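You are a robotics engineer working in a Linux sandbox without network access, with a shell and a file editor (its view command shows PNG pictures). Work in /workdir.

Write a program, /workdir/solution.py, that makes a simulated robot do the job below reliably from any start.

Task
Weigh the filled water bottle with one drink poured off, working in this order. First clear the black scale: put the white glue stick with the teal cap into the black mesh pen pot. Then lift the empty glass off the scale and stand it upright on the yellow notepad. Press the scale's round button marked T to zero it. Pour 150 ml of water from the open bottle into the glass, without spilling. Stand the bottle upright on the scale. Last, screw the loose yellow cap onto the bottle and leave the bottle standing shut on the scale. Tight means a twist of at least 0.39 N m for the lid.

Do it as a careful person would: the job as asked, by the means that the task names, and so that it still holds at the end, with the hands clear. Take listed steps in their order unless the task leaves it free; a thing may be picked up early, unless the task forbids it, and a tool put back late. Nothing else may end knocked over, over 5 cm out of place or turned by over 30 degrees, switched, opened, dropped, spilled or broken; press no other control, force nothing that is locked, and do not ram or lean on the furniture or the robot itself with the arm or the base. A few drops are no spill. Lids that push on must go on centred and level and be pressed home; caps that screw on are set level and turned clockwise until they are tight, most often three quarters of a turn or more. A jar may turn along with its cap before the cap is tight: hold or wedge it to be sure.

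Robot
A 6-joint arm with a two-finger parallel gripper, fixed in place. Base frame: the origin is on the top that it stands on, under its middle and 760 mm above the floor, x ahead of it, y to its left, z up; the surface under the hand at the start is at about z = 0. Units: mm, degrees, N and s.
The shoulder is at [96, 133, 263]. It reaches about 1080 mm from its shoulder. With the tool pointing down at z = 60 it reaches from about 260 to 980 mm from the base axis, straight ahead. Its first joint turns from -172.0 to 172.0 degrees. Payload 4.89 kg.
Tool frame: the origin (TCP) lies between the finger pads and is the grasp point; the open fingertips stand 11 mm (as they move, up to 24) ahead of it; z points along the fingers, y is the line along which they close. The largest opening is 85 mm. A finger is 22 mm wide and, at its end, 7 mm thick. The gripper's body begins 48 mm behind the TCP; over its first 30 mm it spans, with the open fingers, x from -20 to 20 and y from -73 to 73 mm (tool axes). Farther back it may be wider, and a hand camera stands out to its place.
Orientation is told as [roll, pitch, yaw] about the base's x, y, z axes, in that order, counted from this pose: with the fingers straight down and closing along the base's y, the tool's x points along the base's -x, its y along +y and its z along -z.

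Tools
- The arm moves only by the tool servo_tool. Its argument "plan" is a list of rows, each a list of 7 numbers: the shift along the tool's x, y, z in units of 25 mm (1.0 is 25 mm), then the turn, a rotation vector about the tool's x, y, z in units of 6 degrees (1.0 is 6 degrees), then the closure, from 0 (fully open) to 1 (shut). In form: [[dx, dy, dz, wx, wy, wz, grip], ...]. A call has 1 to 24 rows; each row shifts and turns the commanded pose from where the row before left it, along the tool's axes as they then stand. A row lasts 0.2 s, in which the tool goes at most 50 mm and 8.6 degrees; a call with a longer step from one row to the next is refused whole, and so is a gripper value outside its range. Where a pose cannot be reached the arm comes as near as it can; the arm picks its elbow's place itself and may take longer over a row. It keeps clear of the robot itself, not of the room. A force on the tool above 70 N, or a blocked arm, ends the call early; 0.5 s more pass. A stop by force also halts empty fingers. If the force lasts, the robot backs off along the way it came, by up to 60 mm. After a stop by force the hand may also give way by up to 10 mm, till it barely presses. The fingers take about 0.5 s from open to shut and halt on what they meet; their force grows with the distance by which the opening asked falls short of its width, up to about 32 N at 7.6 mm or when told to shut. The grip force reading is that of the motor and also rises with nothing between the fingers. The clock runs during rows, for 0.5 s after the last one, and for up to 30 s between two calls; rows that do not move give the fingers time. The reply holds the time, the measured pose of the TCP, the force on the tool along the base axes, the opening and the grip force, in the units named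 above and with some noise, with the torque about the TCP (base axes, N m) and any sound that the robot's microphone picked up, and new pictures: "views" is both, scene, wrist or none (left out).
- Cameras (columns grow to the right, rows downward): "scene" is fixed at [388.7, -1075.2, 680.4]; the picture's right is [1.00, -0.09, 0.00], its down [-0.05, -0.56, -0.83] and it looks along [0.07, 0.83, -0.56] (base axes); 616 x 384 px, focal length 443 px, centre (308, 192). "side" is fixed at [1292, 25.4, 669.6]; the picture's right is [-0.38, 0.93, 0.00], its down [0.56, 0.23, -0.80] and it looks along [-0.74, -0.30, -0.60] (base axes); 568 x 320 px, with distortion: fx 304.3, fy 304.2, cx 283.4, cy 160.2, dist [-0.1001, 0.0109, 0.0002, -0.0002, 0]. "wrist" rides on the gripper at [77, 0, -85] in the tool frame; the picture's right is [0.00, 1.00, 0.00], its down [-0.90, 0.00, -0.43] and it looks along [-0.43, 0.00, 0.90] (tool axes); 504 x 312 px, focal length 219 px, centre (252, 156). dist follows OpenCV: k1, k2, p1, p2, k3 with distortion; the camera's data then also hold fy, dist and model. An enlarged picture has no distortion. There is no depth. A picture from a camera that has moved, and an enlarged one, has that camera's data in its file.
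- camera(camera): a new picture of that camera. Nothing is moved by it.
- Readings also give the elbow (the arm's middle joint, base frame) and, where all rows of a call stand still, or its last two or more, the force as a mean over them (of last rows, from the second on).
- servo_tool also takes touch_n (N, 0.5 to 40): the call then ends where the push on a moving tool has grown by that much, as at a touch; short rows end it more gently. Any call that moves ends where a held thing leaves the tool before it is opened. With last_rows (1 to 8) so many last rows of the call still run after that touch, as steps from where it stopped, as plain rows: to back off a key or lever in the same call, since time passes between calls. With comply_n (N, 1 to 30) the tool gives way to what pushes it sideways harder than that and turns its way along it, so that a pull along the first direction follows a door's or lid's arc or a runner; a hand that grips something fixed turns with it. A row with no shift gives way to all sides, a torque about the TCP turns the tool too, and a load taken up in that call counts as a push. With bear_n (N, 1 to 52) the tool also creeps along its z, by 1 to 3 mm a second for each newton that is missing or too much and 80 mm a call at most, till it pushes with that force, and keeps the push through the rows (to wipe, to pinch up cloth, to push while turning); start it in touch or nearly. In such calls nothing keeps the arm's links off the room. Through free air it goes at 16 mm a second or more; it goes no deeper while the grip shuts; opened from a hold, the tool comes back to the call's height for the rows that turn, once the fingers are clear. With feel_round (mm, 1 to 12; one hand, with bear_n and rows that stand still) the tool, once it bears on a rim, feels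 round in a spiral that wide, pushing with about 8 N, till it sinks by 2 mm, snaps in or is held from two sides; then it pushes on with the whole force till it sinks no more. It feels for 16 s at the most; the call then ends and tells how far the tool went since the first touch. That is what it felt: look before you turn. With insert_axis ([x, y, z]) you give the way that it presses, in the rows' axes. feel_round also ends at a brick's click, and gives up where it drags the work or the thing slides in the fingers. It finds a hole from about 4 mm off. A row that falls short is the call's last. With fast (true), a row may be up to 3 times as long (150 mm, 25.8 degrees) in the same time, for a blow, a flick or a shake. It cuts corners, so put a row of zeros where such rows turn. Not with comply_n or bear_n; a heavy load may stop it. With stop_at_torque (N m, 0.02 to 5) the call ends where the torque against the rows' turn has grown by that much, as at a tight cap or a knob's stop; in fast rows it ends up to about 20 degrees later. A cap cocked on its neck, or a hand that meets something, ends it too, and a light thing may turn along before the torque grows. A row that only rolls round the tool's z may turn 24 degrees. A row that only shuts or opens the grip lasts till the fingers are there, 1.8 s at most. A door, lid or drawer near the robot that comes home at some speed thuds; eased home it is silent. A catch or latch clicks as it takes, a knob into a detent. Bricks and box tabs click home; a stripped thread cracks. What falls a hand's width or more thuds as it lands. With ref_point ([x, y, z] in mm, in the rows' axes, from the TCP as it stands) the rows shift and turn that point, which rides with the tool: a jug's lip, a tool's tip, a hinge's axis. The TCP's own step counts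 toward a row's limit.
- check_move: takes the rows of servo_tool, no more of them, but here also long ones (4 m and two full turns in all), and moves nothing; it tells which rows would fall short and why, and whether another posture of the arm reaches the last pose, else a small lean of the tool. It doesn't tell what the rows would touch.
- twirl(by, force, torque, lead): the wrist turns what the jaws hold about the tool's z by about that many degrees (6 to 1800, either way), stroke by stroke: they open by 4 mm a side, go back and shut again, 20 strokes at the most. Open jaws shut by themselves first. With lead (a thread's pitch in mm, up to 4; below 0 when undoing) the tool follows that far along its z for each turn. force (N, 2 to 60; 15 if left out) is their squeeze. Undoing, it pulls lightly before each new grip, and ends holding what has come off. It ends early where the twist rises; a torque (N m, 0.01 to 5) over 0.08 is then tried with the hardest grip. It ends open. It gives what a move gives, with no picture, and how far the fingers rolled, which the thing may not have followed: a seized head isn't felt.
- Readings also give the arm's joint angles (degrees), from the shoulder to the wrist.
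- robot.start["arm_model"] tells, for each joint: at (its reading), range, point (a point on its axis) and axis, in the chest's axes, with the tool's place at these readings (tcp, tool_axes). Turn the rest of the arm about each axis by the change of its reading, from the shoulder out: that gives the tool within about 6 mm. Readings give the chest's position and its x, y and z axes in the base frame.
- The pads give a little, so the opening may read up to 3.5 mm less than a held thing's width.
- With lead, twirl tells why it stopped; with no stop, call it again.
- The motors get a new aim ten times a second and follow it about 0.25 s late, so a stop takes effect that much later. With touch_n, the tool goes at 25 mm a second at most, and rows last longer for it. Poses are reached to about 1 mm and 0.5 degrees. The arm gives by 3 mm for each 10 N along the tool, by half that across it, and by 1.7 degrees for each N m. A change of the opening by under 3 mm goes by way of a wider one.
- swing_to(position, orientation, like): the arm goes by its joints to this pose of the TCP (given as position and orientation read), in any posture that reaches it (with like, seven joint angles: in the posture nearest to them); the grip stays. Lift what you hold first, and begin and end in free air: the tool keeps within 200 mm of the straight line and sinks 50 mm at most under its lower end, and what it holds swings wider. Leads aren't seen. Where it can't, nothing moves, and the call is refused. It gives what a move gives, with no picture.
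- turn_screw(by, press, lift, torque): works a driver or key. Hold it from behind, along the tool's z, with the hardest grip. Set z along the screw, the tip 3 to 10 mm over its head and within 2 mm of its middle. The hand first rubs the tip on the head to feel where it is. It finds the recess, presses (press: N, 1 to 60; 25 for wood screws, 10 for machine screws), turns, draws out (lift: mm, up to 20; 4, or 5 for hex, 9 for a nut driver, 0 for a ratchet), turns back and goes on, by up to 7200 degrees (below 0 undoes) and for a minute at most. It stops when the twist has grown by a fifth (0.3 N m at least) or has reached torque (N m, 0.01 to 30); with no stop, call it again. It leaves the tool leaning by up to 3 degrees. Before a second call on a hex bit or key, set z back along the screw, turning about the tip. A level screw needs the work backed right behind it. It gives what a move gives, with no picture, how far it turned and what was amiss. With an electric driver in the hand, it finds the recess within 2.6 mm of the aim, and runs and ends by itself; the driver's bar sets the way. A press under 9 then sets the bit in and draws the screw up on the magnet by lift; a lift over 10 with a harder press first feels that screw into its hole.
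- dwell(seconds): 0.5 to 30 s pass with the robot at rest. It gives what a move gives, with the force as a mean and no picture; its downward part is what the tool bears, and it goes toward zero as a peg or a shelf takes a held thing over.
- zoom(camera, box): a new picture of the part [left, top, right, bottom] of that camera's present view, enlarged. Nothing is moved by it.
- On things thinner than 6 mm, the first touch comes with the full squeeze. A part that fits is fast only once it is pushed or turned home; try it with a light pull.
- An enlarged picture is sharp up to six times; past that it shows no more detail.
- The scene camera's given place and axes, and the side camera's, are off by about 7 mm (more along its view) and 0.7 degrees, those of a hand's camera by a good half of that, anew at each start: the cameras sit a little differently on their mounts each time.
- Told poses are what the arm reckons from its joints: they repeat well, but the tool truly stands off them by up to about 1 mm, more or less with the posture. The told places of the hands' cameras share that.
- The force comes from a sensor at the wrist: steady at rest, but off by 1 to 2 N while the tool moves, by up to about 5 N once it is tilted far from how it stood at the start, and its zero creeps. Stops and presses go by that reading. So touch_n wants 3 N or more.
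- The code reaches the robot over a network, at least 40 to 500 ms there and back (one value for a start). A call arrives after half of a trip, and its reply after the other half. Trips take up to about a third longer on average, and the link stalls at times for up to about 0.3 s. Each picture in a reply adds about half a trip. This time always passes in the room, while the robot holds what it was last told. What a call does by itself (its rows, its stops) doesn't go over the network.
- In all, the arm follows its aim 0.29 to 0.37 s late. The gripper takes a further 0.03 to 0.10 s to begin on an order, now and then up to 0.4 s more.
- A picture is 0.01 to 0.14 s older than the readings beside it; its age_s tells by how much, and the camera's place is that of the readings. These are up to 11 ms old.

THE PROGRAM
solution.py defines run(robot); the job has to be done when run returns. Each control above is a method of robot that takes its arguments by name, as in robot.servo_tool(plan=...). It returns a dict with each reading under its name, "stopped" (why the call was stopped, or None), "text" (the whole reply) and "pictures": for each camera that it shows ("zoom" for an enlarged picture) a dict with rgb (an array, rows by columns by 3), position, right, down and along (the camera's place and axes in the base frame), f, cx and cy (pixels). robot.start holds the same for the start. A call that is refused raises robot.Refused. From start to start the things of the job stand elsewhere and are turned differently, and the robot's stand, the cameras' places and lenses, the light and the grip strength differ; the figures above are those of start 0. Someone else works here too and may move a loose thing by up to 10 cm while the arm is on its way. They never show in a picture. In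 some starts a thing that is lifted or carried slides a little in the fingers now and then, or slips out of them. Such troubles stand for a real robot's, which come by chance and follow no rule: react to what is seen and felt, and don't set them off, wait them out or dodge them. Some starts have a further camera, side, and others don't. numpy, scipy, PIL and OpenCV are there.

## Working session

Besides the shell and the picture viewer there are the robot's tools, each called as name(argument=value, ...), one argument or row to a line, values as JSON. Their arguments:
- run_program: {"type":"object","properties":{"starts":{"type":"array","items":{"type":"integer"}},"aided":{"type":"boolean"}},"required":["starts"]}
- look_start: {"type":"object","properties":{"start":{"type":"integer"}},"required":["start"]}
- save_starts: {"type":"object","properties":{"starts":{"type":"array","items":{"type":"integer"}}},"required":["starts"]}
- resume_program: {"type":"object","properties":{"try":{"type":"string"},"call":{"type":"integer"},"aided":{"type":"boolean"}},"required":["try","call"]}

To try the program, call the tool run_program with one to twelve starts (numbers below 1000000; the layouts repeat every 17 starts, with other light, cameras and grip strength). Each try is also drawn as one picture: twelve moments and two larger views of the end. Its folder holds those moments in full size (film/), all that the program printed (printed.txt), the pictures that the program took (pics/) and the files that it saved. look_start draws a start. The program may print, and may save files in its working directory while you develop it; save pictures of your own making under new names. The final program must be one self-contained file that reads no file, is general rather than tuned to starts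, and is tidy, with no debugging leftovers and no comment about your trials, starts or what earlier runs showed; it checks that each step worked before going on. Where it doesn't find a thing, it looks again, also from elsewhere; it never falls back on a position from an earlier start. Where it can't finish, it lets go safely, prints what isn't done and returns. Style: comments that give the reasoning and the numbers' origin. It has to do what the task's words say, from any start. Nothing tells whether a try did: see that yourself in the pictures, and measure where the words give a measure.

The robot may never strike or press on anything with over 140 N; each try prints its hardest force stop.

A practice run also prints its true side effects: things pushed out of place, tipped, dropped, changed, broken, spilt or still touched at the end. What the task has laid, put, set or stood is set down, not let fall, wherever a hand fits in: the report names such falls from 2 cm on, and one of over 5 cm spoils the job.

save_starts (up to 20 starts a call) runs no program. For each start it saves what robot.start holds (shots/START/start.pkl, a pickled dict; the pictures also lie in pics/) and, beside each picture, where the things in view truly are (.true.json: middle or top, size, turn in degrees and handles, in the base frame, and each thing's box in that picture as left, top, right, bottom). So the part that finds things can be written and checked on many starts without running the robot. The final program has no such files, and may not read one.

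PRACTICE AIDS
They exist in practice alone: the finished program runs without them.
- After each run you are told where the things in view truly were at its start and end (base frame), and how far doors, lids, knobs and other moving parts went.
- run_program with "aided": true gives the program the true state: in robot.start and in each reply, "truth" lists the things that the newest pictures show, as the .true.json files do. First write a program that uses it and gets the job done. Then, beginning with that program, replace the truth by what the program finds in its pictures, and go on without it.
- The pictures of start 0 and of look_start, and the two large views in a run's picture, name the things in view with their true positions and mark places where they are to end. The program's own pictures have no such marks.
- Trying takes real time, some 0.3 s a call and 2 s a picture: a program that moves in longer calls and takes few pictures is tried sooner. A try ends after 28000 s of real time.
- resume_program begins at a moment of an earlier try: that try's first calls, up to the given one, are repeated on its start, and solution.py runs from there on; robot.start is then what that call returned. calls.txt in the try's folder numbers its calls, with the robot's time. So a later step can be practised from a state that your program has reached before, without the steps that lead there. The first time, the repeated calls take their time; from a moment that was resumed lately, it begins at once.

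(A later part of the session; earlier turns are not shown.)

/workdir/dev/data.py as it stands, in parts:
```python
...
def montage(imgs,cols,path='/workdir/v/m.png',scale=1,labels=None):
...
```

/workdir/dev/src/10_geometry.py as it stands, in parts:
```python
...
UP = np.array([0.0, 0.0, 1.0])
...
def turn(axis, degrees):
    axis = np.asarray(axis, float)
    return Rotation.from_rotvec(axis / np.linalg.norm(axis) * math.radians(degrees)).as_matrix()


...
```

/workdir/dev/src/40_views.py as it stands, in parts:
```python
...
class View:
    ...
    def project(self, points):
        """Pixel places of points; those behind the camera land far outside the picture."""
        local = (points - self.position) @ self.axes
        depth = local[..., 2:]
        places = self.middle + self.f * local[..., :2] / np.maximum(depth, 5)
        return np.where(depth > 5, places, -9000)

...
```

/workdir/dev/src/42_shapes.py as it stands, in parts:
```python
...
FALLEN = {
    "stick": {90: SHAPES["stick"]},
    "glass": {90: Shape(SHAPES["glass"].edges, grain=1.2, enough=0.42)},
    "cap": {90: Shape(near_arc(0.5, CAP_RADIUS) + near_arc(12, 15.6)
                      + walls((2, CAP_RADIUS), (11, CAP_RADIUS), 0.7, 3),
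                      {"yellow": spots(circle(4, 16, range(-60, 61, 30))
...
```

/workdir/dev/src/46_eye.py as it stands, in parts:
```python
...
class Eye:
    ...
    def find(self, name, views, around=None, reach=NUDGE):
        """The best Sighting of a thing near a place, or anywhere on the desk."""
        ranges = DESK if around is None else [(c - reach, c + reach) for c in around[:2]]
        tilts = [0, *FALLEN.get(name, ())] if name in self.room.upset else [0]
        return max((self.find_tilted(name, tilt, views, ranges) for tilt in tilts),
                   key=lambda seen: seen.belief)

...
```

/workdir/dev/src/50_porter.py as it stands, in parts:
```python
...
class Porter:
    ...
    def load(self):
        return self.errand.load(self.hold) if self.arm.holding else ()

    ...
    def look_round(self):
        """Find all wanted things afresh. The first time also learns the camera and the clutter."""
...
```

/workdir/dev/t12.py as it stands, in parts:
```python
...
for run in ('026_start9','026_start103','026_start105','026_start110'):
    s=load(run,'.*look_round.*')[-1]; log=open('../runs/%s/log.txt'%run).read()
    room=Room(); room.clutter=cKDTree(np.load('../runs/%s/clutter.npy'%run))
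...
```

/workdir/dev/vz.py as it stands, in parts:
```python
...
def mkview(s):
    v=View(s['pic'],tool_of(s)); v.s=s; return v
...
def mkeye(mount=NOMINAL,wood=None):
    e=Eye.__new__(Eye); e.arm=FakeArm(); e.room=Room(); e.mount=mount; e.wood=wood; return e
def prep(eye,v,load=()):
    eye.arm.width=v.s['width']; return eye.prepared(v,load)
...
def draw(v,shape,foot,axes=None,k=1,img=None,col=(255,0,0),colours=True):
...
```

```bash
cd /workdir/dev; cat src/42_shapes.py; cat vz.py data.py
```

```text
# --------------------------------------------------------------------------
# Finding things by laying their known shapes over the pictures
# --------------------------------------------------------------------------

# A mark is a point on a thing, in polar form about its upright axis:
# (height, radius, angle, swing, flare, its edge's direction outward, round and up, weight).
# On a round thing angles count from the camera's side, and `swing` adds that share of the angle
# at which the outline lies. This angle depends on `flare`, the wall's widening per mm of height.

def ring(height, radius, weight=1.0, count=20):
    return [(height, radius, 2 * math.pi * i / count, 0, 0, 0, 1, 0, weight / count)
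            for i in range(count)]


def near_arc(height, radius, weight=1.0, count=10):
    return [(height, radius, 0, swing, 0, 0, 1, 0, weight / count)
            for swing in np.linspace(-0.9, 0.9, count)]


def walls(low, high, weight=1.0, count=6):
    """Both outlines between two (height, radius) levels."""
    flare = (high[1] - low[1]) / (high[0] - low[0])
    return [(height, radius, 0, swing, flare, flare, 0, 1, weight / 2 / count)
            for height, radius in np.linspace(low, high, count) for swing in (-1, 1)]


def line(start, end, weight=1.0, count=8):
    dx, dy, dz = np.subtract(end, start) / math.dist(start, end)
    return [(z, math.hypot(x, y), a, 0, 0, dx * math.cos(a) + dy * math.sin(a),
             dy * math.cos(a) - dx * math.sin(a), dz, weight / count)
            for x, y, z in np.linspace(start, end, count) for a in [math.atan2(y, x)]]


def frame(middle, size, height, corner, weight=1.0, count=8):
    """The sides of a level rectangle, less `corner` mm at each end."""
    (x, y), (a, b), marks = middle, np.divide(size, 2), []
    for s in (-1, 1):
        marks += line((x - a + corner, y + s * b, height), (x + a - corner, y + s * b, height),
                      weight / 4, count)
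        marks += line((x + s * a, y - b + corner, height), (x + s * a, y + b - corner, height),
                      weight / 4, count)
    return marks


def spots(points, weight=1.0):
    """Marks for a colour; with a negative weight, the colour should be absent there."""
    return [(z, math.hypot(x, y), math.atan2(y, x), 0, 0, 0, 0, 0, weight / len(points))
            for x, y, z in points]


def circle(height, radius, angles=range(0, 360, 45)):
    return [radius * heading(angle) + height * UP for angle in angles]


def grid(xs, ys, height):
    return [(x, y, height) for x in xs for y in ys]


class Shape:
    """The edges and coloured spots by which a thing is known.

    `grain` is the size in mm of the finest detail that matters: pictures are blurred to it.
    `enough` is the least fit that is believed, about two thirds of a clear sighting's.
    `focus` is the (height, half width) to be enlarged. A shape that is not round has `turns`,
    the bearings worth trying.
    """

    def __init__(self, edges, colours=None, grain=1.0, enough=0.0, focus=None, turns=None):
        self.edges = np.array(edges, float)
        self.colours = {name: np.array(marks, float) for name, marks in (colours or {}).items()}
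        self.grain, self.enough, self.focus, self.turns = grain, enough, focus, turns

    def place(self, marks, view, feet, axes):
        """Points and directions of the marks for an array of poses, and their weights."""
        height, radius, angle, swing, flare, outward, around, up, weight = marks.T
        angle, weight = np.tile(angle, (len(feet), 1)), np.tile(weight, (len(feet), 1))
        if self.turns is None:
            x, y, z = np.einsum("ni,nij->jn", view.position - feet, axes)[:, :, None]
            share = (radius + flare * (z - height)) / (np.hypot(x, y) + 1e-6)
            outline = np.arccos(np.clip(share, -1, 1))
            angle += np.arctan2(y, x) + swing * outline
            weight *= np.where(swing == 0, 1, np.minimum(outline, 1))  # from above no wall shows
        cos, sin, into_base = np.cos(angle), np.sin(angle), axes.transpose(0, 2, 1)
        points = np.dstack([radius * cos, radius * sin, height + 0 * cos])
        ways = np.dstack([outward * cos - around * sin, outward * sin + around * cos, up + 0 * cos])
        return feet[:, None] + points @ into_base, ways @ into_base, weight

    def edge_fit(self, views, feet, axes, grain):
        """For each pose, near 1 if the pictures have edges all along the shape's, 0 by chance."""
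        total, seen = 0, 0.25 * self.edges[:, -1].sum()  # little in view is little evidence
        for view in views:
            points, ways, weight = self.place(self.edges, view, feet, axes)
            places = view.project(points)
            du, dv = np.moveaxis(view.project(points + 0.1 * ways) - places, -1, 0)
            pixels = grain * view.f / np.linalg.norm(np.nan_to_num(points[0, 0]) - view.position)
            found = sample(view.edges(min(max(round(pixels), 1), 5)), places)
            along = found[..., 0] * (dv ** 2 - du ** 2) - found[..., 1] * 2 * du * dv
            total += (weight * along / (du ** 2 + dv ** 2 + 1e-12)).sum(axis=1)
            seen += (weight * found[..., 2]).sum(axis=1)
        return total / seen

    def colour_fit(self, views, feet, axes):
        """For each pose, up to 1 if the colours are where they belong and nowhere else."""
        total, seen = np.zeros(len(feet)), 0.25
        for view, (colour, marks) in itertools.product(views, self.colours.items()):
            points, _, weight = self.place(marks, view, feet, axes)
            found = sample(view.likeness(colour), view.project(points))
            total += (weight * found[..., 0]).sum(axis=1)
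            seen += (np.maximum(weight, 0) * found[..., 1]).sum(axis=1)
        return total / seen

    def best_pose(self, views, poses, ranges, steps):
        """The point of a lattice over `ranges` whose poses(points) fits best, and the belief in it.

        Colours sift the lattice first, since they are cheap and change slowly. The few best
        places are then climbed, with the pictures blurred less and less. A belief of 1 will do.
        """
        def fit(points, grain):
            feet, axes = poses(points)
            return np.nan_to_num(self.edge_fit(views, feet, axes, grain)
                                 + 0.5 * self.colour_fit(views, feet, axes))

        def in_parts(function, points):
            return np.concatenate([function(points[i:i + 4000])
                                   for i in range(0, len(points), 4000)])

        steps, peaks = np.array(steps, float), []
        points = np.stack(np.meshgrid(*[np.arange(low, high + 1e-3, step or 1) for (low, high), step
                                        in zip(ranges, steps)]), axis=-1).reshape(-1, len(steps))
        if self.colours and len(points) > 2000:
            sifted = in_parts(lambda p: self.colour_fit(views, *poses(p)), points)
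            points = points[np.argsort(-sifted)[:2000]]
        fits = in_parts(lambda p: fit(p, steps[0] / 1.5), points)
        for _ in range(4):
            start = points[np.argmax(fits)]
            fits[(np.abs(points - start) <= 3 * steps).all(axis=1)] = -9
            near, _ = climb(lambda p: fit(p, 2 * self.grain), start, steps / 2, 2)
            peaks.append(climb(lambda p: fit(p, self.grain), near, steps / 4, 5))
        point, best = max(peaks, key=lambda peak: peak[1])
        return point, best / self.enough


def climb(fit, start, steps, rounds):
    """Maximise fit(array of points) over a shrinking lattice round the best point so far."""
    lattice = np.array(list(itertools.product(*[(0, -s, s) if s else (0,) for s in steps])))
    for size in np.repeat(0.6 ** np.arange(rounds), 2):
        points = start + size * lattice
        fits = fit(points)
        start = points[np.argmax(fits)]
    return start, fits.max()


# Here an upright cap shows its lit top, and an upturned one the shade of its inner wall.
CAP_FAR_SIDE = circle(CAP_HEIGHT, 8, range(140, 221, 20))

SHAPES = {
    "scale": Shape(
        frame((0, 0), SCALE_SIZE, SCALE_HEIGHT, 20)
        + frame(DISPLAY, DISPLAY_SIZE, SCALE_HEIGHT, 3, 0.5, 4),
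        {"black": spots(grid((-70, 70), (-45, 20, 80), SCALE_HEIGHT))
         + spots(grid((-100, 100), (-70, 70), 0) + grid((-50, 50), (-125, 125), 0), -1)
         + spots(grid((-25, 25), (-94, -78), SCALE_HEIGHT), -0.3)},
        grain=2.0, enough=0.8, focus=(SCALE_HEIGHT, 150), turns=360),
    "pad": Shape(
        frame((0, 0), PAD_SIZE, PAD_HEIGHT, 4),
        {"pale yellow": spots(grid((-43, 43), (-54, 0, 54), PAD_HEIGHT))
         + spots(grid((-63, 63), (-40, 40), 0) + grid((-30, 30), (-75, 75), 0), -1)},
        grain=1.6, enough=0.65, focus=(PAD_HEIGHT, 100), turns=180),
    "pot": Shape(
        ring(POT_HEIGHT - 2, POT_RADIUS, 1, 24) + ring(POT_FLOOR, POT_RADIUS, 0.6)
        + walls((10, POT_RADIUS), (90, POT_RADIUS), 0.4),
        {"black": spots(circle(POT_FLOOR, 27))},
        grain=1.6, enough=0.65, focus=(55, 80)),
    "bottle": Shape(
        near_arc(COLLAR_HEIGHT - 1.9, COLLAR_RADIUS, 0.5) + near_arc(COLLAR_HEIGHT + 1.9, 15.2, 0.5)
        + ring(BOTTLE_HEIGHT - 0.5, 12.2, 0.5) + walls((12, 31.7), (128, 31.7), 0.8, 8)
        + walls((146, 27.5), (182, 14.6), 0.5),
        {"yellow": spots(circle(COLLAR_HEIGHT, COLLAR_RADIUS, range(-80, 81, 20)))
         + spots([(0, 0, BOTTLE_HEIGHT), (22, 0, 160), (12, 20, 190), (12, -20, 190)], -1)},
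        grain=0.8, enough=0.38, focus=(COLLAR_HEIGHT, 45)),
    "glass": Shape(
        ring(GLASS_HEIGHT, 38.5, 1, 32) + near_arc(2, 35.7, 0.3) + walls((6, 36), (80, 39.3), 0.5),
        grain=1.2, enough=0.33, focus=(60, 75)),
    "stick": Shape(
        ring(94.5, STICK_RADIUS, 0.6, 12) + near_arc(STICK_HEIGHT - STICK_CAP, STICK_RADIUS, 0.3, 6)
        + near_arc(0.5, STICK_RADIUS, 0.3, 6) + walls((5, STICK_RADIUS), (90, STICK_RADIUS)),
        {"teal": spots(grid([11], (-4, 4), 66) + grid([11], (-4, 4), 88) + grid([6], (-4, 4), 95))
         + spots(circle(STICK_HEIGHT, 22, (-100, 100)) + [(12, 0, 15)], -1)},
        grain=0.8, enough=0.62, focus=(55, 65)),
    "cap": Shape(
        ring(11, 15.2) + near_arc(0, CAP_RADIUS, 0.5) + ring(12.5, 10.3, 0.4, 12),
        {"yellow": spots(circle(CAP_HEIGHT, 12) + grid([15], (-5, 5), 6))
         + spots(circle(5, 26), -1), "dark": spots(CAP_FAR_SIDE, -0.6)},
        grain=0.5, enough=0.5, focus=(8, 35)),
}

# The other tilts in which a thing may come to rest after a fall. On its edge, the cap looks
# nearly the same from either side. Upside down it shows its open end and its pale liner.
FALLEN = {
    "stick": {90: SHAPES["stick"]},
    "glass": {90: Shape(SHAPES["glass"].edges, grain=1.2, enough=0.42)},
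    "cap": {90: Shape(near_arc(0.5, CAP_RADIUS) + near_arc(12, 15.6)
                      + walls((2, CAP_RADIUS), (11, CAP_RADIUS), 0.7, 3),
                      {"yellow": spots(circle(4, 16, range(-60, 61, 30))
                                       + circle(9, 16, range(-60, 61, 30)))
                       + spots(circle(6.5, 24, (-90, 90)) + [(16, 0, -14), (16, 0, 27)], -1)},
                      grain=0.5, enough=0.8),
            180: Shape(ring(12.5, 15.4) + ring(12.5, 13.8) + near_arc(1.5, 15, 0.4)
                       + ring(2, 9.9, 0.7, 12),
                       {"yellow": spots(circle(CAP_HEIGHT, 15) + grid([15], (-5, 5), 6))
                        + spots(circle(5, 26), -1) + spots(grid((-5, -1), (-4, 4), 2), -0.5),
                        "dark": spots(CAP_FAR_SIDE, 0.6)},
                       grain=0.5, enough=0.5)},
}

# The glass's rim, and the far edge of the water under it. That edge is seen through the open
# mouth, so no glass bends the line of sight.
RIM = Shape(ring(GLASS_HEIGHT, 38.5, 1, 48), grain=0.9, enough=0.33)
WATER = Shape([(0, 35.3, angle, 0, 0, 0, 1, 0, 1 / 24)
               for angle in np.radians(np.linspace(125, 235, 24))], grain=0.6, enough=0.33)

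# The pads of the open fingers, in tool axes: both long edges and both ends of the light side
# that faces the camera, and the tip and far edge of the gripping face.
FINGERS = Shape([mark for s in (-1, 1) for mark in
                 line((11, 49.4 * s, 6), (11, 49.7 * s, -24))
                 + line((11, 44.1 * s, 6), (11, 44.2 * s, -24))
                 + line((11, 44.8 * s, -25.8), (11, 48.3 * s, -25.8), 0.7)
                 + line((10.4, 43.5 * s, 9.7), (10.4, 48.5 * s, 9.7), 0.4)
                 + line((6, 42.4 * s, 10.5), (-6, 42.4 * s, 10.5), 0.7)
                 + line((-11, 43.1 * s, 5), (-11, 43.0 * s, -22))],
                grain=0.5, enough=0.45, turns=0)


# offline harness: loads the sources into one namespace
from data import *
import glob as _g
def NOTE(*a): pass
def LOG(*a): pass
for _f in sorted(_g.glob('/workdir/dev/src/*.py')): exec(compile(open(_f).read(),_f,'exec'))
NOMINAL=(np.array([77,0,-84.1]),np.array([[0,1,0],[-.9029,0,-.4299],[-.4299,0,.9029]]).T)
def refmount(run):
    x=REF[run]; return NOMINAL[0]+NOMINAL[1]@x[:3], NOMINAL[1]@Ro.from_rotvec(x[3:6],degrees=True).as_matrix()
def tool_of(s):
    if 'exact' in s: return s['pose']
    p=s['pic']; R=np.array([p['right'],p['down'],p['along']],float).T
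    U,_,V=np.linalg.svd(R@NOMINAL[1].T); return s['pose'][0],U@V
def mkview(s):
    v=View(s['pic'],tool_of(s)); v.s=s; return v
class FakeArm: width=85.2
def mkeye(mount=NOMINAL,wood=None):
    e=Eye.__new__(Eye); e.arm=FakeArm(); e.room=Room(); e.mount=mount; e.wood=wood; return e
def prep(eye,v,load=()):
    eye.arm.width=v.s['width']; return eye.prepared(v,load)
def mountvec(m): return np.r_[NOMINAL[1].T@(m[0]-NOMINAL[0]),Ro.from_matrix(NOMINAL[1].T@m[1]).as_rotvec(degrees=True)]
I3=np.eye(3)[None]
def draw(v,shape,foot,axes=None,k=1,img=None,col=(255,0,0),colours=True):
    if img is None: img=cv2.resize(v.rgb,None,fx=k,fy=k,interpolation=cv2.INTER_CUBIC) if k!=1 else v.rgb.copy()
    ax=I3 if axes is None else axes[None]
    p,w,wt=shape.place(shape.edges,v,np.array([foot],float),ax)
    for u in v.project(p)[0]: cv2.circle(img,tuple(((u+.5)*k).astype(int).tolist()),1,col,-1)
    if colours:
      for name,marks in shape.colours.items():
        p,w,wt=shape.place(marks,v,np.array([foot],float),ax)
        for u,x in zip(v.project(p)[0],wt[0]): cv2.circle(img,tuple(((u+.5)*k).astype(int).tolist()),1,(0,255,0) if x>0 else (0,0,255),-1)
    return img
def tpos(s,name):
    f=tfoot(s,name)
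    if name=='pad': f=f-10.5*heading(s['truth'][NAMES['pad']]['yaw']+90)
    return f
import pickle,glob,os,re,cv2,numpy as np
NAMES = dict(stick='glue stick', pot='empty pen pot', glass='tumbler', pad='small notepad', bottle='water bottle', cap='lid', scale='kitchen scale')
def load(run, tags=None):
    d=run if '/' in run else '/workdir/runs/'+run
    S=pickle.load(open(d+'/shots.pkl','rb'))
    F=sorted(glob.glob(d+'/pics/*.png'),key=lambda f:int(os.path.basename(f).split('_')[0]))
    F=[f for f in F if not os.path.basename(f).startswith('000_')]
    assert len(F)==len(S),(len(F),len(S))
    out=[]
    for s,f in zip(S,F):
        s['file']=f
        if tags is None or re.fullmatch(tags,s['tag']):
            s['pic']['rgb']=cv2.imread(f)[:,:,::-1].copy(); out.append(s)
    return out
def montage(imgs,cols,path='/workdir/v/m.png',scale=1,labels=None):
    imgs=[np.dstack([i]*3) if i.ndim==2 else i for i in imgs]
    imgs=[cv2.resize(np.clip(i,0,255).astype(np.uint8),None,fx=scale,fy=scale,interpolation=cv2.INTER_AREA if scale<1 else cv2.INTER_CUBIC) if scale!=1 else np.clip(i,0,255).astype(np.uint8) for i in imgs]
    h=max(i.shape[0] for i in imgs); w=max(i.shape[1] for i in imgs)
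    M=np.zeros((h*((len(imgs)+cols-1)//cols),w*cols,3),np.uint8)
    for k,i in enumerate(imgs):
        y,x=k//cols*h,k%cols*w; M[y:y+i.shape[0],x:x+i.shape[1]]=i
        if labels: cv2.putText(M,str(labels[k]),(x+2,y+12),cv2.FONT_HERSHEY_SIMPLEX,.42,(255,0,255),1,cv2.LINE_AA)
    cv2.imwrite(path,M[:,:,::-1])
from scipy.spatial.transform import Rotation as Ro
RUNS=['013_start0','012_start1']+['013_start%d'%i for i in range(2,9)]
REF=pickle.load(open('/workdir/dev/refcal.pkl','rb')) if os.path.exists('/workdir/dev/refcal.pkl') else {}
def truecam(run,p):
    x=REF[run]; R=np.array([p['right'],p['down'],p['along']],float).T
    return np.array(p['position'])+R@x[:3], R@Ro.from_rotvec(x[3:6],degrees=True).as_matrix()
def tfoot(s,name):
    t=s['truth'][NAMES[name]]; return np.array([t['centre'][0],t['centre'][1],t['foot_top_z'][0]],float)
np.set_printoptions(linewidth=200,suppress=True)
_tf=tfoot
def tfoot(s,name):
    if name=='scale' and 'kitchen scale pan' in s['truth']: return np.array(s['truth']['kitchen scale pan']['top'])-[0,18,18]
    return _tf(s,name)
```

```bash
cd /workdir/dev; cat > t22.py <<'E'
import glob,re,os
for d in sorted(glob.glob('../runs/0[1-3]*')):
    if not os.path.exists(d+'/log.txt'): continue
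    sol=open(d+'/solution.py').read()
    L=open(d+'/log.txt').read().split('\n'); name=None; calls=[]
    for i,l in enumerate(L):
        m=re.match(r'# plan (\w+)',l)
        if m: name=m[1]
        if re.match(r'\d+ [\d.]+ ',l): calls.append(l)
        if 'TROUBLE Dropped' in l and 'held thing left' in calls[-1]:
            p=calls[-1].split(' p ')[1].split()[0]
            nxt=next((x for x in L[i:] if x.startswith('# saw '+str(name))),'')
            print(d[8:],name,'at',p,'thud' if 'thud' in calls[-1] else '', re.search(r'row \d+',calls[-1])[0],'of',calls[-1].split(' p ')[0].split()[-1],'->',nxt[6:75])
E
python3 t22.py
```

```text
017_start19 glass at 559.4,-374.9,133.8  row 7 of 7 -> glass [593.3, -348.7, 18.0] belief 2.08 err [-0.7, 0.3, 0.0]
017_start19 cap at 447.9,-378.5,257.6 thud row 17 of 17 -> cap [318.1, -298.0, 0.0] belief 2.24 err [-0.9, -0.0, 0.0]
017_start19 cap at 330.3,-302,204.8 thud row 11 of 17 -> cap [383.5, -332.7, 0.0] belief 2.19 err [-0.5, 0.3, 0.0]
017_start22 stick at 916.5,-259,238.2 thud row 15 of 15 -> 
023_start30 stick at 953.1,-324,187.4 thud row 9 of 12 -> 
023_start31 cap at 286.6,-311.4,181.5 thud row 14 of 17 -> cap [140.9, -311.0, 0.0] belief 1.82 tilt 180 turn None
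023_start31 cap at 388.9,-305.5,65.2  row 19 of 22 -> cap [396.9, -335.7, 0.0] belief 1.72
023_start31 cap at 325.4,-318.9,64.5  row 14 of 19 -> cap [344.6, -312.4, 0.0] belief 1.7
023_start31 cap at 318.3,-320.7,64  row 16 of 19 -> cap [339.7, -309.5, 0.0] belief 1.76 tilt 180 turn None
023_start31 cap at 388.3,-311.5,33.6  row 9 of 9 -> cap [212.4, 65.3, 0.0] belief 1.09 tilt 90 turn 4.71
024_start31 stick at 784.4,-226.5,259.4 thud row 19 of 19 -> stick [853.8, -295.1, 0.0] belief 1.51 tilt 90 turn 89.68 err [0.8, -
024_start31 cap at 371.7,-329.7,221.7 thud row 14 of 14 -> cap [406.8, -281.8, 0.0] belief 2.32 err [-0.2, 0.2, 0.0]
024_start4 stick at 1040.7,-377.3,146.1 thud row 22 of 22 -> 
025_start30 glass at 749.9,-226.4,144.8  row 9 of 13 -> glass [652.6, -283.6, 18.0] belief 1.67 err [-0.4, 1.4, 0.0]
027_start127 bottle at 508.8,-467.9,197.7  row 9 of 11 -> bottle [509.4, -459.7, 0.0] belief 1.28 err [-0.6, 0.3, 0.0]
030_start0 glass at 848,-259.9,154.6  row 12 of 13 -> glass [186.5, -395.3, 0.0] belief 1.15 err [-689.5, -32.3, 14.0]
030_start15 cap at 279.9,-339.9,65.2  row 8 of 8 -> cap [278.8, -341.2, 0.0] belief 2.28 err [-0.2, -0.2, 0.0]
030_start15 cap at 279.6,-340.1,64.2  row 8 of 8 -> cap [284.3, -339.9, 0.0] belief 2.29 err [0.3, -0.9, 0.0]
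```

```bash
cd /workdir/runs; grep -E "^(13[0-9]|14[0-9]|16[0-6]|20[0-4]|24[0-9]|25[0-9]|26[0-9]|27[0-2]) |^#" 030_start15/log.txt | sed -n '/^13[0-9] /,/^272 /p' | grep -v "look_round\|# saw \(pad\|pot\|glass\|scale\)" | cut -c1-170
```

```text
130 260.2 sv  17 p 876.9,-43.4,127.2 o -87.5,5.2,115.3 F 0.5,-2.4,-3.2 M -0.1,0.05,0.2 w 58.8 26.1
131 261.8 dw seconds=1  p 876.9,-43.4,127.2 o -87.5,5.2,115.3 F 0.52,-2.59,-3 M -0.11,0.07,0.21 w 58.8 26.0
132 263.7 sv  6 p 876.8,-43.2,127.3 o -87.9,4.2,114.9 F 0.4,-2.7,-2.8 M -0.07,0.05,0.23 w 58.8 26.2
133 265.2 dw seconds=1  p 876.8,-43.2,127.4 o -87.9,4.2,114.9 F 0.44,-2.67,-2.68 M -0.06,0.03,0.25 w 58.8 26.0
134 266.7 sv  4 p 876.4,-44.3,128.3 o -88.2,4.2,115.4 F 0.2,-2.5,-2.3 M -0.08,0.09,0.19 w 58.8 26.3
135 268.3 dw seconds=1  p 876.3,-44.2,128.2 o -88.2,4.1,115.4 F 0.26,-2.46,-2.18 M -0.08,0.09,0.18 w 58.8 26.2
136 276.9 dw seconds=8  p 876.3,-44.2,128.2 o -88.2,4.1,115.4 F 0.33,-2.49,-2.06 M -0.11,0.12,0.23 w 58.8 25.9
137 280.4 sv  14 p 876.3,-49.1,156.2 o -65.7,41.7,124 F 0.7,-2.8,-2.7 M 0.06,0.01,0.28 w 58.8 26.0
138 283.9 sv  14 p 876.5,-51.5,168.2 o -0.1,64.8,179.9 F 0.2,-2.2,-1.4 M 0.2,0.17,0.2 w 58.8 26.2
139 286.6 sv  10 p 786.4,-16.6,188.1 o -0.2,64.8,179.8 F 0.6,-2.4,-1.9 M 0.22,0.11,0.2 w 58.8 25.6
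#   held water bottle [-21.9, -0.6, 5.4] tilt 0
140 picture camera pour.water_in_glass.check
141 picture zoom pour.water_in_glass.check.enlarged
# water 150.15
# STEP stand_bottle cpu 51.52 MB 313
# plan bottle (np.float64(65.0), np.float64(90.0), 0, 0, True, True, 0) [-40] None
142 290.9 sv  16 p 649.4,-347.9,211.7 o -0.3,65.2,139.8 F -0.7,0.7,-1 M 0.11,0.15,-0.09 w 58.8 25.5
#   held water bottle [-27.9, 0.0, 8.0] tilt 2
143 picture camera stand_bottle.check_hold.bottle_in_hand
# in hand 84.0 56.5
144 293.4 sv  8 p 648.9,-347.5,177.1 o -0.1,56.7,140 F -0.5,0.2,-0.5 M 0.18,0.13,-0.03 w 58.8 26.6
145 295.9 sv touch_n=3.5 9 p 648.8,-347.6,155 o 0,56.3,140 F -0.6,0.3,-0.7 M 0.13,0.11,-0.03 w 58.8 26.0
146 297.3 sv touch_n=3.5 21 p 649,-347.5,154.1 o 0,56.3,140 F -0.7,-0.2,-0.7 M 0.15,0.1,0.02 w 58.8 25.9 | stopped in row 4: the force on the tool changed by as much as w
# touch 7.1
147 298.4 sv  1 p 648.6,-347.3,154.6 o 0,56.2,140 F -1.31,0.14,2.63 M 0.18,0.16,-0.05 w 84.5 0.0
#   moved water bottle [642.0, -342.0, 127.0] -> [636.0, -335.0, 125.0] tilt 2 yaw -25.0
148 303.3 sv  21 p 594.9,-301,330.2 o -0.1,56.7,139.9 F -0.8,-0.1,1.3 M 0.15,0.06,-0.01 w 84.5 0.2
#   moved water bottle [636.0, -335.0, 125.0] -> [633.0, -334.0, 125.0] tilt 0 yaw -25.0
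149 picture camera stand_bottle.check
# saw bottle [633.2, -334.6, 18.0] belief 1.98 err [0.2, -0.6, 0.0]
# STEP close_bottle cpu 51.84 MB 313
# plan cap (0, 0, 0, 0, False, False, 0) [20, 110] None
# saw cap [279.8, -340.1, 0.0] belief 2.0 err [-0.2, -0.1, 0.0]
160 picture zoom close_bottle.screw_cap.take.grasp.check.enlarged
# saw cap [279.9, -340.1, 0.0] belief 1.98 err [-0.1, -0.1, 0.0]
161 322.0 sv  4 p 279.6,-339.7,57.1 o 0.2,-0.3,19.9 F -0.5,0.3,0.3 M -0.01,-0.08,0.02 w 51.5 0.0
162 324.7 sv touch_n=5 10 p 280,-340.4,25.7 o 0,0.2,20.4 F -0.1,0.2,0.2 M -0.01,-0.02,0.01 w 51.5 0.2
163 326.5 sv  1 p 280,-340.4,25.7 o 0,0.1,20.4 F -0.06,0.06,0.35 M 0.04,-0.04,0.01 w 31.2 26.9
164 327.4 sv  1 p 280,-340.4,25.7 o 0,0.1,20.4 F -0.05,0.12,0.31 M 0.02,-0.03,0.01 w 31.2 9.2
165 330.2 sv  8 p 279.9,-339.9,65.2 o -0.1,0.1,19.9 F -0.5,0.3,-0.5 M -0.01,-0.07,0 w 28.8 0.2 | stopped in row 8: the held thing left the tool; the commanded pose is now
# TROUBLE Dropped what was held has left the fingers
166 331.4 sv  1 p 279.9,-339.9,65.2 o -0.1,0.1,19.9 F -0.32,0.31,-0.32 M -0.02,-0.06,0 w 51.5 0.1
# saw bottle [632.4, -333.2, 18.0] belief 1.23 err [-0.6, 0.8, 0.0]
# saw cap [278.8, -341.2, 0.0] belief 2.28 err [-0.2, -0.2, 0.0]
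# plan cap (0, 0, 0, 0, False, False, 0) [20, 110] None
# saw cap [279.1, -340.3, 0.0] belief 2.0 err [0.1, 0.7, 0.0]
# saw cap [279.1, -340.6, 0.0] belief 1.95 err [0.1, 0.4, 0.0]
200 383.2 sv  4 p 279.1,-340.1,57.1 o 0.2,-0.1,20 F -0.1,0.1,0.1 M 0.01,-0.04,0.02 w 52.5 0.1
201 385.9 sv touch_n=5 10 p 278.4,-341.2,25.8 o -0.3,0,20 F -0.1,0.4,0 M -0.03,-0.04,0.02 w 52.5 0.1
202 387.7 sv  1 p 278.4,-341.1,25.7 o -0.4,0,20 F 0,0.24,0.18 M 0.01,-0.02,0.02 w 30.8 27.1
203 389.2 sv  1 p 278.4,-341.2,25.7 o -0.4,0,20 F 0,0.18,0.12 M -0.01,0.01,0.01 w 30.8 9.3
204 391.7 sv  8 p 279.6,-340.1,64.2 o 0,0.3,20 F -0.4,0.2,-0.4 M -0.01,-0.05,0.01 w 28.5 0.2 | stopped in row 8: the held thing left the tool; the commanded pose is now t
# TROUBLE Dropped what was held has left the fingers
# saw bottle [632.4, -333.3, 18.0] belief 1.24 err [-0.6, 0.7, 0.0]
# saw cap [284.3, -339.9, 0.0] belief 2.29 err [0.3, -0.9, 0.0]
# plan cap (0, 0, 0, 0, False, False, 0) [30, 110] None
# saw cap [284.3, -338.8, 0.0] belief 1.99 err [0.3, 0.2, 0.0]
# saw cap [284.4, -338.9, 0.0] belief 1.97 err [0.4, 0.1, 0.0]
240 447.7 sv touch_n=5 10 p 283.8,-339,25.8 o 0.2,-0.2,30.3 F -0.3,0.2,0 M -0.01,-0.04,0 w 52.5 0.1
241 449.0 sv  1 p 283.8,-338.9,25.7 o 0.3,-0.2,29.9 F -0.22,0.41,0.25 M -0.07,-0.03,0.02 w 31.5 26.6
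242 450.5 sv  1 p 283.8,-338.9,25.7 o 0.2,-0.2,29.9 F -0.28,0.35,0.16 M -0.05,-0.04,0.02 w 31.5 9.1
243 452.8 sv  8 p 284.6,-339.2,65.7 o 0.1,0.3,29.9 F -0.1,0.2,-0.7 M -0.01,-0.03,0 w 31.5 9.1
244 457.9 sv  22 p 631.5,-331.7,321.3 o -0.3,0.1,110.2 F -0.4,0.1,-0.7 M -0.01,-0.08,0 w 31.5 9.0
#   held lid [-0.9, 0.3, 19.3] tilt 1
245 picture camera close_bottle.screw_cap.arrive.check
246 picture zoom close_bottle.screw_cap.arrive.check.enlarged
# saw bottle [633.1, -334.0, 18.0] belief 2.14 err [0.1, 0.0, 0.0]
247 460.6 sv  8 p 633,-334.2,271.1 o -0.3,0.2,110.2 F -0.1,0.7,0 M -0.08,-0.01,0.01 w 31.5 9.0
248 462.7 sv touch_n=3.5 7 p 632.5,-334.2,258.1 o 0.5,0,109.7 F 0,0.6,0.1 M -0.06,-0.01,0.01 w 31.5 9.0
249 465.2 sv touch_n=3.5 13 p 633.6,-333.9,250 o 0,-0.3,109.7 F -0.3,0.4,0.5 M -0.03,-0.04,0 w 31.5 9.5 | stopped in row 10: the force on the tool changed by as much as w
# touch -0.2
250 466.1 sv  1 p 633.6,-333.8,250.1 o 0,-0.2,109.7 F -0.04,0.55,0.29 M -0.04,0,0 w 31.5 25.9
251 470.0 sv bear_n=10 16 p 634.2,-334,249 o 0.2,-0.1,14.2 F -1.3,1.5,8.2 M 0.04,0.03,0.04 w 31.5 25.4
252 474.1 sv bear_n=10 16 p 633.7,-334,248 o 0.3,0.1,-82 F 0.6,0.5,7.5 M -0.08,-0.13,0.04 w 31.5 25.5
253 478.0 sv bear_n=10 16 p 633.1,-334.6,247.4 o 0.1,0.2,-177.7 F -0.7,-0.2,10.2 M -0.11,0.11,0.1 w 31.5 25.4
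254 479.5 sv  1 p 633.1,-334.6,247.3 o 0.1,0.1,-177.8 F -0.01,0.22,-0.08 M -0.04,-0.03,-0.01 w 51.5 0.1
255 481.8 sv  8 p 633.5,-333.6,292.2 o 0.1,0.1,-177.8 F 0.1,0.2,-0.5 M -0.01,0,0 w 51.5 0.0
256 486.4 sv  19 p 633.5,-333.9,291 o 0.2,0.1,-59.1 F 0.1,0.2,-0.1 M -0.02,0,0 w 51.5 0.1
257 490.9 sv  19 p 632.8,-334.8,287.9 o -0.1,0.2,59.8 F 0.1,0.1,-0.1 M -0.01,0.03,0 w 51.5 0.0
258 492.2 sv  1 p 632.8,-334.8,287.8 o -0.1,0.2,59.8 F 0.03,0.05,-0.15 M -0.01,0,0.01 w 15.5 0.0
259 picture camera close_bottle.tighten_cap.check
260 picture zoom close_bottle.tighten_cap.check.enlarged
# saw cap [632.0, -336.6, 222.3] belief 1.78 err [-1.0, -1.6, 0.3]
261 494.5 sv  6 p 632.2,-335.9,271.3 o -0.1,0.1,59.3 F 0.3,0.3,0.4 M -0.03,0.02,0.02 w 15.5 0.0
262 495.6 dw seconds=0.5  p 632.2,-335.8,271.4 o -0.1,0.2,59.3 F 0.18,0.34,0.24 M -0.05,-0.02,0.02 w 15.5 0.0
263 497.3 sv touch_n=3.5 5 p 632,-337.1,266.8 o 0.3,-0.2,59.6 F 0.2,0.6,0.1 M -0.06,0.02,0.02 w 15.5 0.0
264 499.8 sv touch_n=3.5 13 p 632.2,-337.1,258.6 o 0.3,-0.2,59.6 F 0,0.5,0.8 M -0.02,0,0.02 w 15.5 0.1 | stopped in row 10: the force on the tool changed by as much as wa
# touch -0.37
265 500.8 dw seconds=0.5  p 632.2,-337.1,258.6 o 0.3,-0.2,59.6 F -0.05,0.27,0.56 M 0.01,0.01,0.02 w 15.5 0.1
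266 502.5 sv  5 p 632.5,-337.5,258.3 o -0.4,-0.2,59.6 F -1.2,1.35,13.84 M 0,0.1,0.03 w 15.5 0.5
267 504.9 sv  5 p 631.8,-337.8,257.3 o -0.4,0.4,59.6 F -1.5,2.07,27.39 M 0.15,0.06,0.01 w 18.0 3.3
#   moved lid [633.0, -335.0, 228.0] -> [637.0, -338.0, 229.0] tilt 1 yaw 146.0
268 507.5 sv  5 p 632.1,-337,257.1 o -0.1,0.2,59.7 F -3.71,2.44,39.53 M 0.12,0.11,0 w 17.5 6.8
269 509.2 sv  5 p 631,-336.6,256.5 o -0.4,0,59.7 F -4.94,3.18,51.98 M 0.15,0.16,0 w 19.5 11.2
270 511.6 sv  5 p 629.7,-336,255.4 o -0.1,0,59.7 F -4.3,3.13,60.8 M 0.12,0.07,-0.02 w 22.8 15.9
271 513.7 sv  8 p 627.4,-334.7,259 o 0.8,-0.2,59.6 F -0.5,0.4,2.1 M -0.01,-0.04,-0.02 w 15.2 0.0 | stopped in row 8: the held thing left the tool; the commanded pose is n
272 516.0 sv  8 p 627.3,-334.2,292.4 o 0.8,-0.2,59.6 F 0,0.1,-0.8 M -0.01,-0.03,-0.01 w 15.5 0.1
```

```bash
cd /workdir/dev; cat > t23.py <<'E'
exec(open('vz.py').read())
S=load('030_start0','.*look_round.*')
S=[s for s in S if 73<s['call']<100]; s=S[-1]
eye=mkeye(s['mount'],s['wood']); eye.room.feet=dict(s['feet']); eye.room.turns=dict(s['turns']); eye.room.upset={'glass'}; eye.room.turns['glass']=None
V=[prep(eye,mkview(x)) for x in S]; print(len(V))
seen=eye.find('glass',V,np.array([848,-260,0]),150); print(seen)
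for i,v in enumerate(V): print(i,round(eye.find('glass',[v],seen.foot,3).belief,2),end='; ')
ax=turn(UP,seen.turn)@turn([0,1,0],90); foot=seen.foot+37.5*UP-46*ax[:,2]
ims=[]
for v in (V[0],V[2],V[-1],V[-2]):
    c=v.project(seen.foot+37*UP); im=draw(v,FALLEN['glass'][90],foot,ax,3); raw=cv2.resize(v.rgb,None,fx=3,fy=3,interpolation=cv2.INTER_CUBIC)
    for I in (raw,im): ims.append(cv2.getRectSubPix(I,(330,260),(float(c[0]*3),float(c[1]*3))))
montage(ims,4)
E
python3 t23.py; grep -h "saw glass.*tilt 90" ../runs/0[12]*/log.txt | awk '{print $8}' | sort -n | tr '\n' ' '; grep -h "weak" ../runs/0[12]*/log.txt | awk '{print $3,$4,$NF}' | sort | uniq -c | sort -k2,2 -k4,4n | awk '{printf "%s/%s/%s ",$2,$3,$4}' | cut -c1-1500
```

```text
11
Sighting(foot=array([ 879.662, -363.928,    0.   ]), turn=np.float64(180.54), tilt=90, belief=np.float64(0.9371733046662922))
0 0.61; 1 0.72; 2 0.87; 3 0.93; 4 1.06; 5 0.88; 6 0.53; 7 1.03; 8 0.92; 9 0.84; 10 0.62; bottle/7/0.1 bottle/7/0.15 bottle/11/0.21 bottle/11/0.22 bottle/11/0.23 bottle/1/0.24 bottle/2/0.24 bottle/11/0.24 bottle/11/0.25 bottle/2/0.26 bottle/11/0.26 bottle/11/0.27 bottle/11/0.28 bottle/7/0.28 bottle/11/0.29 bottle/7/0.29 bottle/7/0.3 bottle/1/0.32 bottle/7/0.33 bottle/7/0.34 bottle/7/0.36 bottle/7/0.37 bottle/1/0.62 bottle/1/0.74 bottle/2/0.76 bottle/2/0.94 cap/11/0.6 cap/11/0.61 cap/11/0.62 cap/11/0.64 cap/11/0.67 cap/11/0.72 cap/1/0.95 glass/1/0.95 glass/1/0.96 glass/1/0.97 glass/1/0.98 glass/1/1.0 pad/1/0.84 pad/2/0.94 pot/1/0.2 pot/2/0.21 pot/1/0.56 pot/2/0.81 stick/7/0.14 stick/7/0.15 stick/7/0.16 stick/11/0.23 stick/11/0.24 stick/11/0.65 stick/11/0.66 stick/7/0.7 stick/7/0.71 stick/7/0.72 stick/11/0.76 
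```

View /workdir/v/m.png

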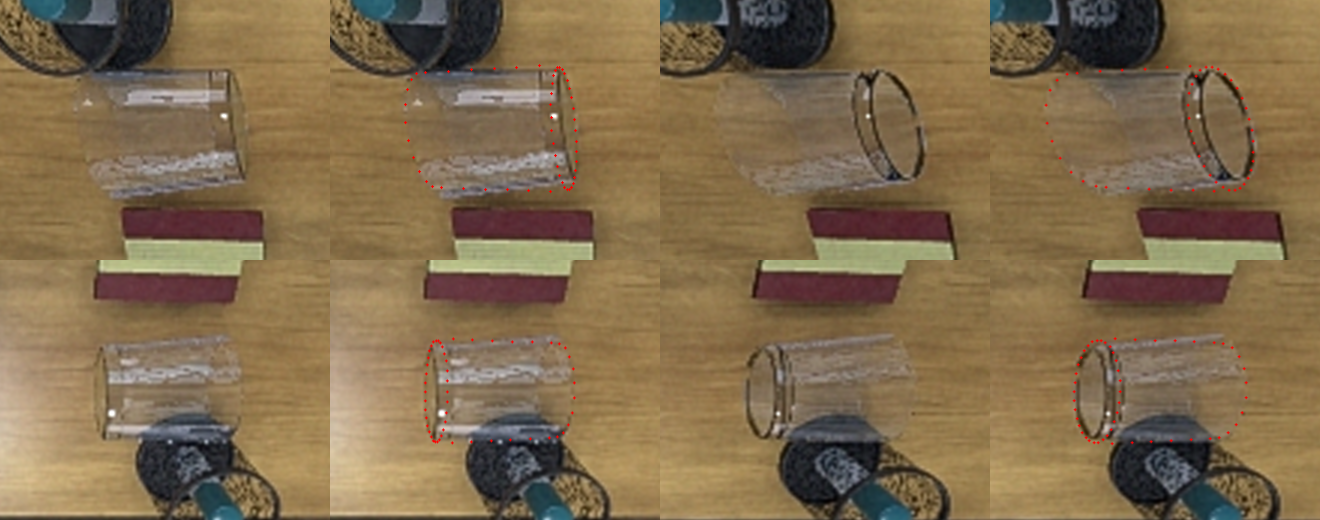

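```bash
cd /workdir/dev; cat > t24.py <<'E'
import pickle,glob,collections
for d in sorted(glob.glob('../runs/0*')):
    try: S=pickle.load(open(d+'/shots.pkl','rb'))
    except Exception: continue
    c=collections.Counter((tuple(s['truth']['tumbler']['centre']),s['truth']['tumbler'].get('tilt'),s['truth']['tumbler'].get('yaw')) for s in S if isinstance(s,dict) and 'truth' in s and 'tumbler' in s['truth'] and (s['truth']['tumbler'].get('tilt') or 0)>60 and not s.get('holding'))
    if c: print(d,dict(c))
print(S[-1]['truth']['tumbler'])
E
python3 t24.py; cat inj.py cfg_.py
```

```text
../runs/030_start0 {((876.0, -363.0, 37.0), 87, -86.0): 111}
{'name': 'tumbler', 'centre': [795.0, -292.0, 54.0], 'size': [80.0, 78.0, 92.0], 'yaw': -152.0, 'tilt': 0, 'foot_top_z': [8.0, 100.0]}
# injected drops, for practising the recoveries
import random as _random
_PLAN, _rng = {}, _random.Random()
def _travel(self, pose, flipped=False, inner=Porter.travel):
    arm = self.arm
    if not _PLAN:
        _rng.seed(round(self.eye.mount[0][0] * 1e6) + round(float(arm.robot.start['pictures']['scene']['position'][0]) * 100) + _SEED)
        _PLAN.update(_DROPS)
    if arm.holding and _PLAN.get(self.errand.name, 0) > 0 and self.errand in (STICK, GLASS, CAP):
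        name = self.errand.name; _PLAN[name] -= 1
        gap, path = best_route(self.room, arm.pose, pose, flipped, arm.width, self.load, (name,))
        k = int(len(path[0]) * _rng.uniform(0.3, 0.95))
        self.drive((path[0][:k], path[1][:k]), speed=150, spin=25)
        if name != 'glass':
            arm.move((arm.pose[0], turn(heading(_rng.uniform(0, 360)), _rng.uniform(5, 20)) @ arm.pose[1]))
        else:
            for _ in range(40):
                to = (arm.pose[0] - 25 * UP, turn(heading(_rng.uniform(0, 360)), _rng.uniform(35, 50)) @ arm.pose[1])
                if self.room.clearance(straight(arm.pose, to), False, 85, self.load, (name,)).min() > 10:
                    arm.move(to); break
        NOTE('INJECT', name, arm.pose[0])
        arm.robot.servo_tool(plan=[[0, 0, 0, 0, 0, 0, max(0, 1 - (arm.width + 14) / 85.5)]])
        arm.robot.dwell(seconds=1)
        arm.set_opening(0) if name == 'glass' else arm.robot.servo_tool(plan=[[0, 0, 0, 0, 0, 0, arm.grip]]); arm.force()
    inner(self, pose, flipped)
Porter.travel = _travel
_SEED, _DROPS = 2, dict(glass=1, stick=1)
```

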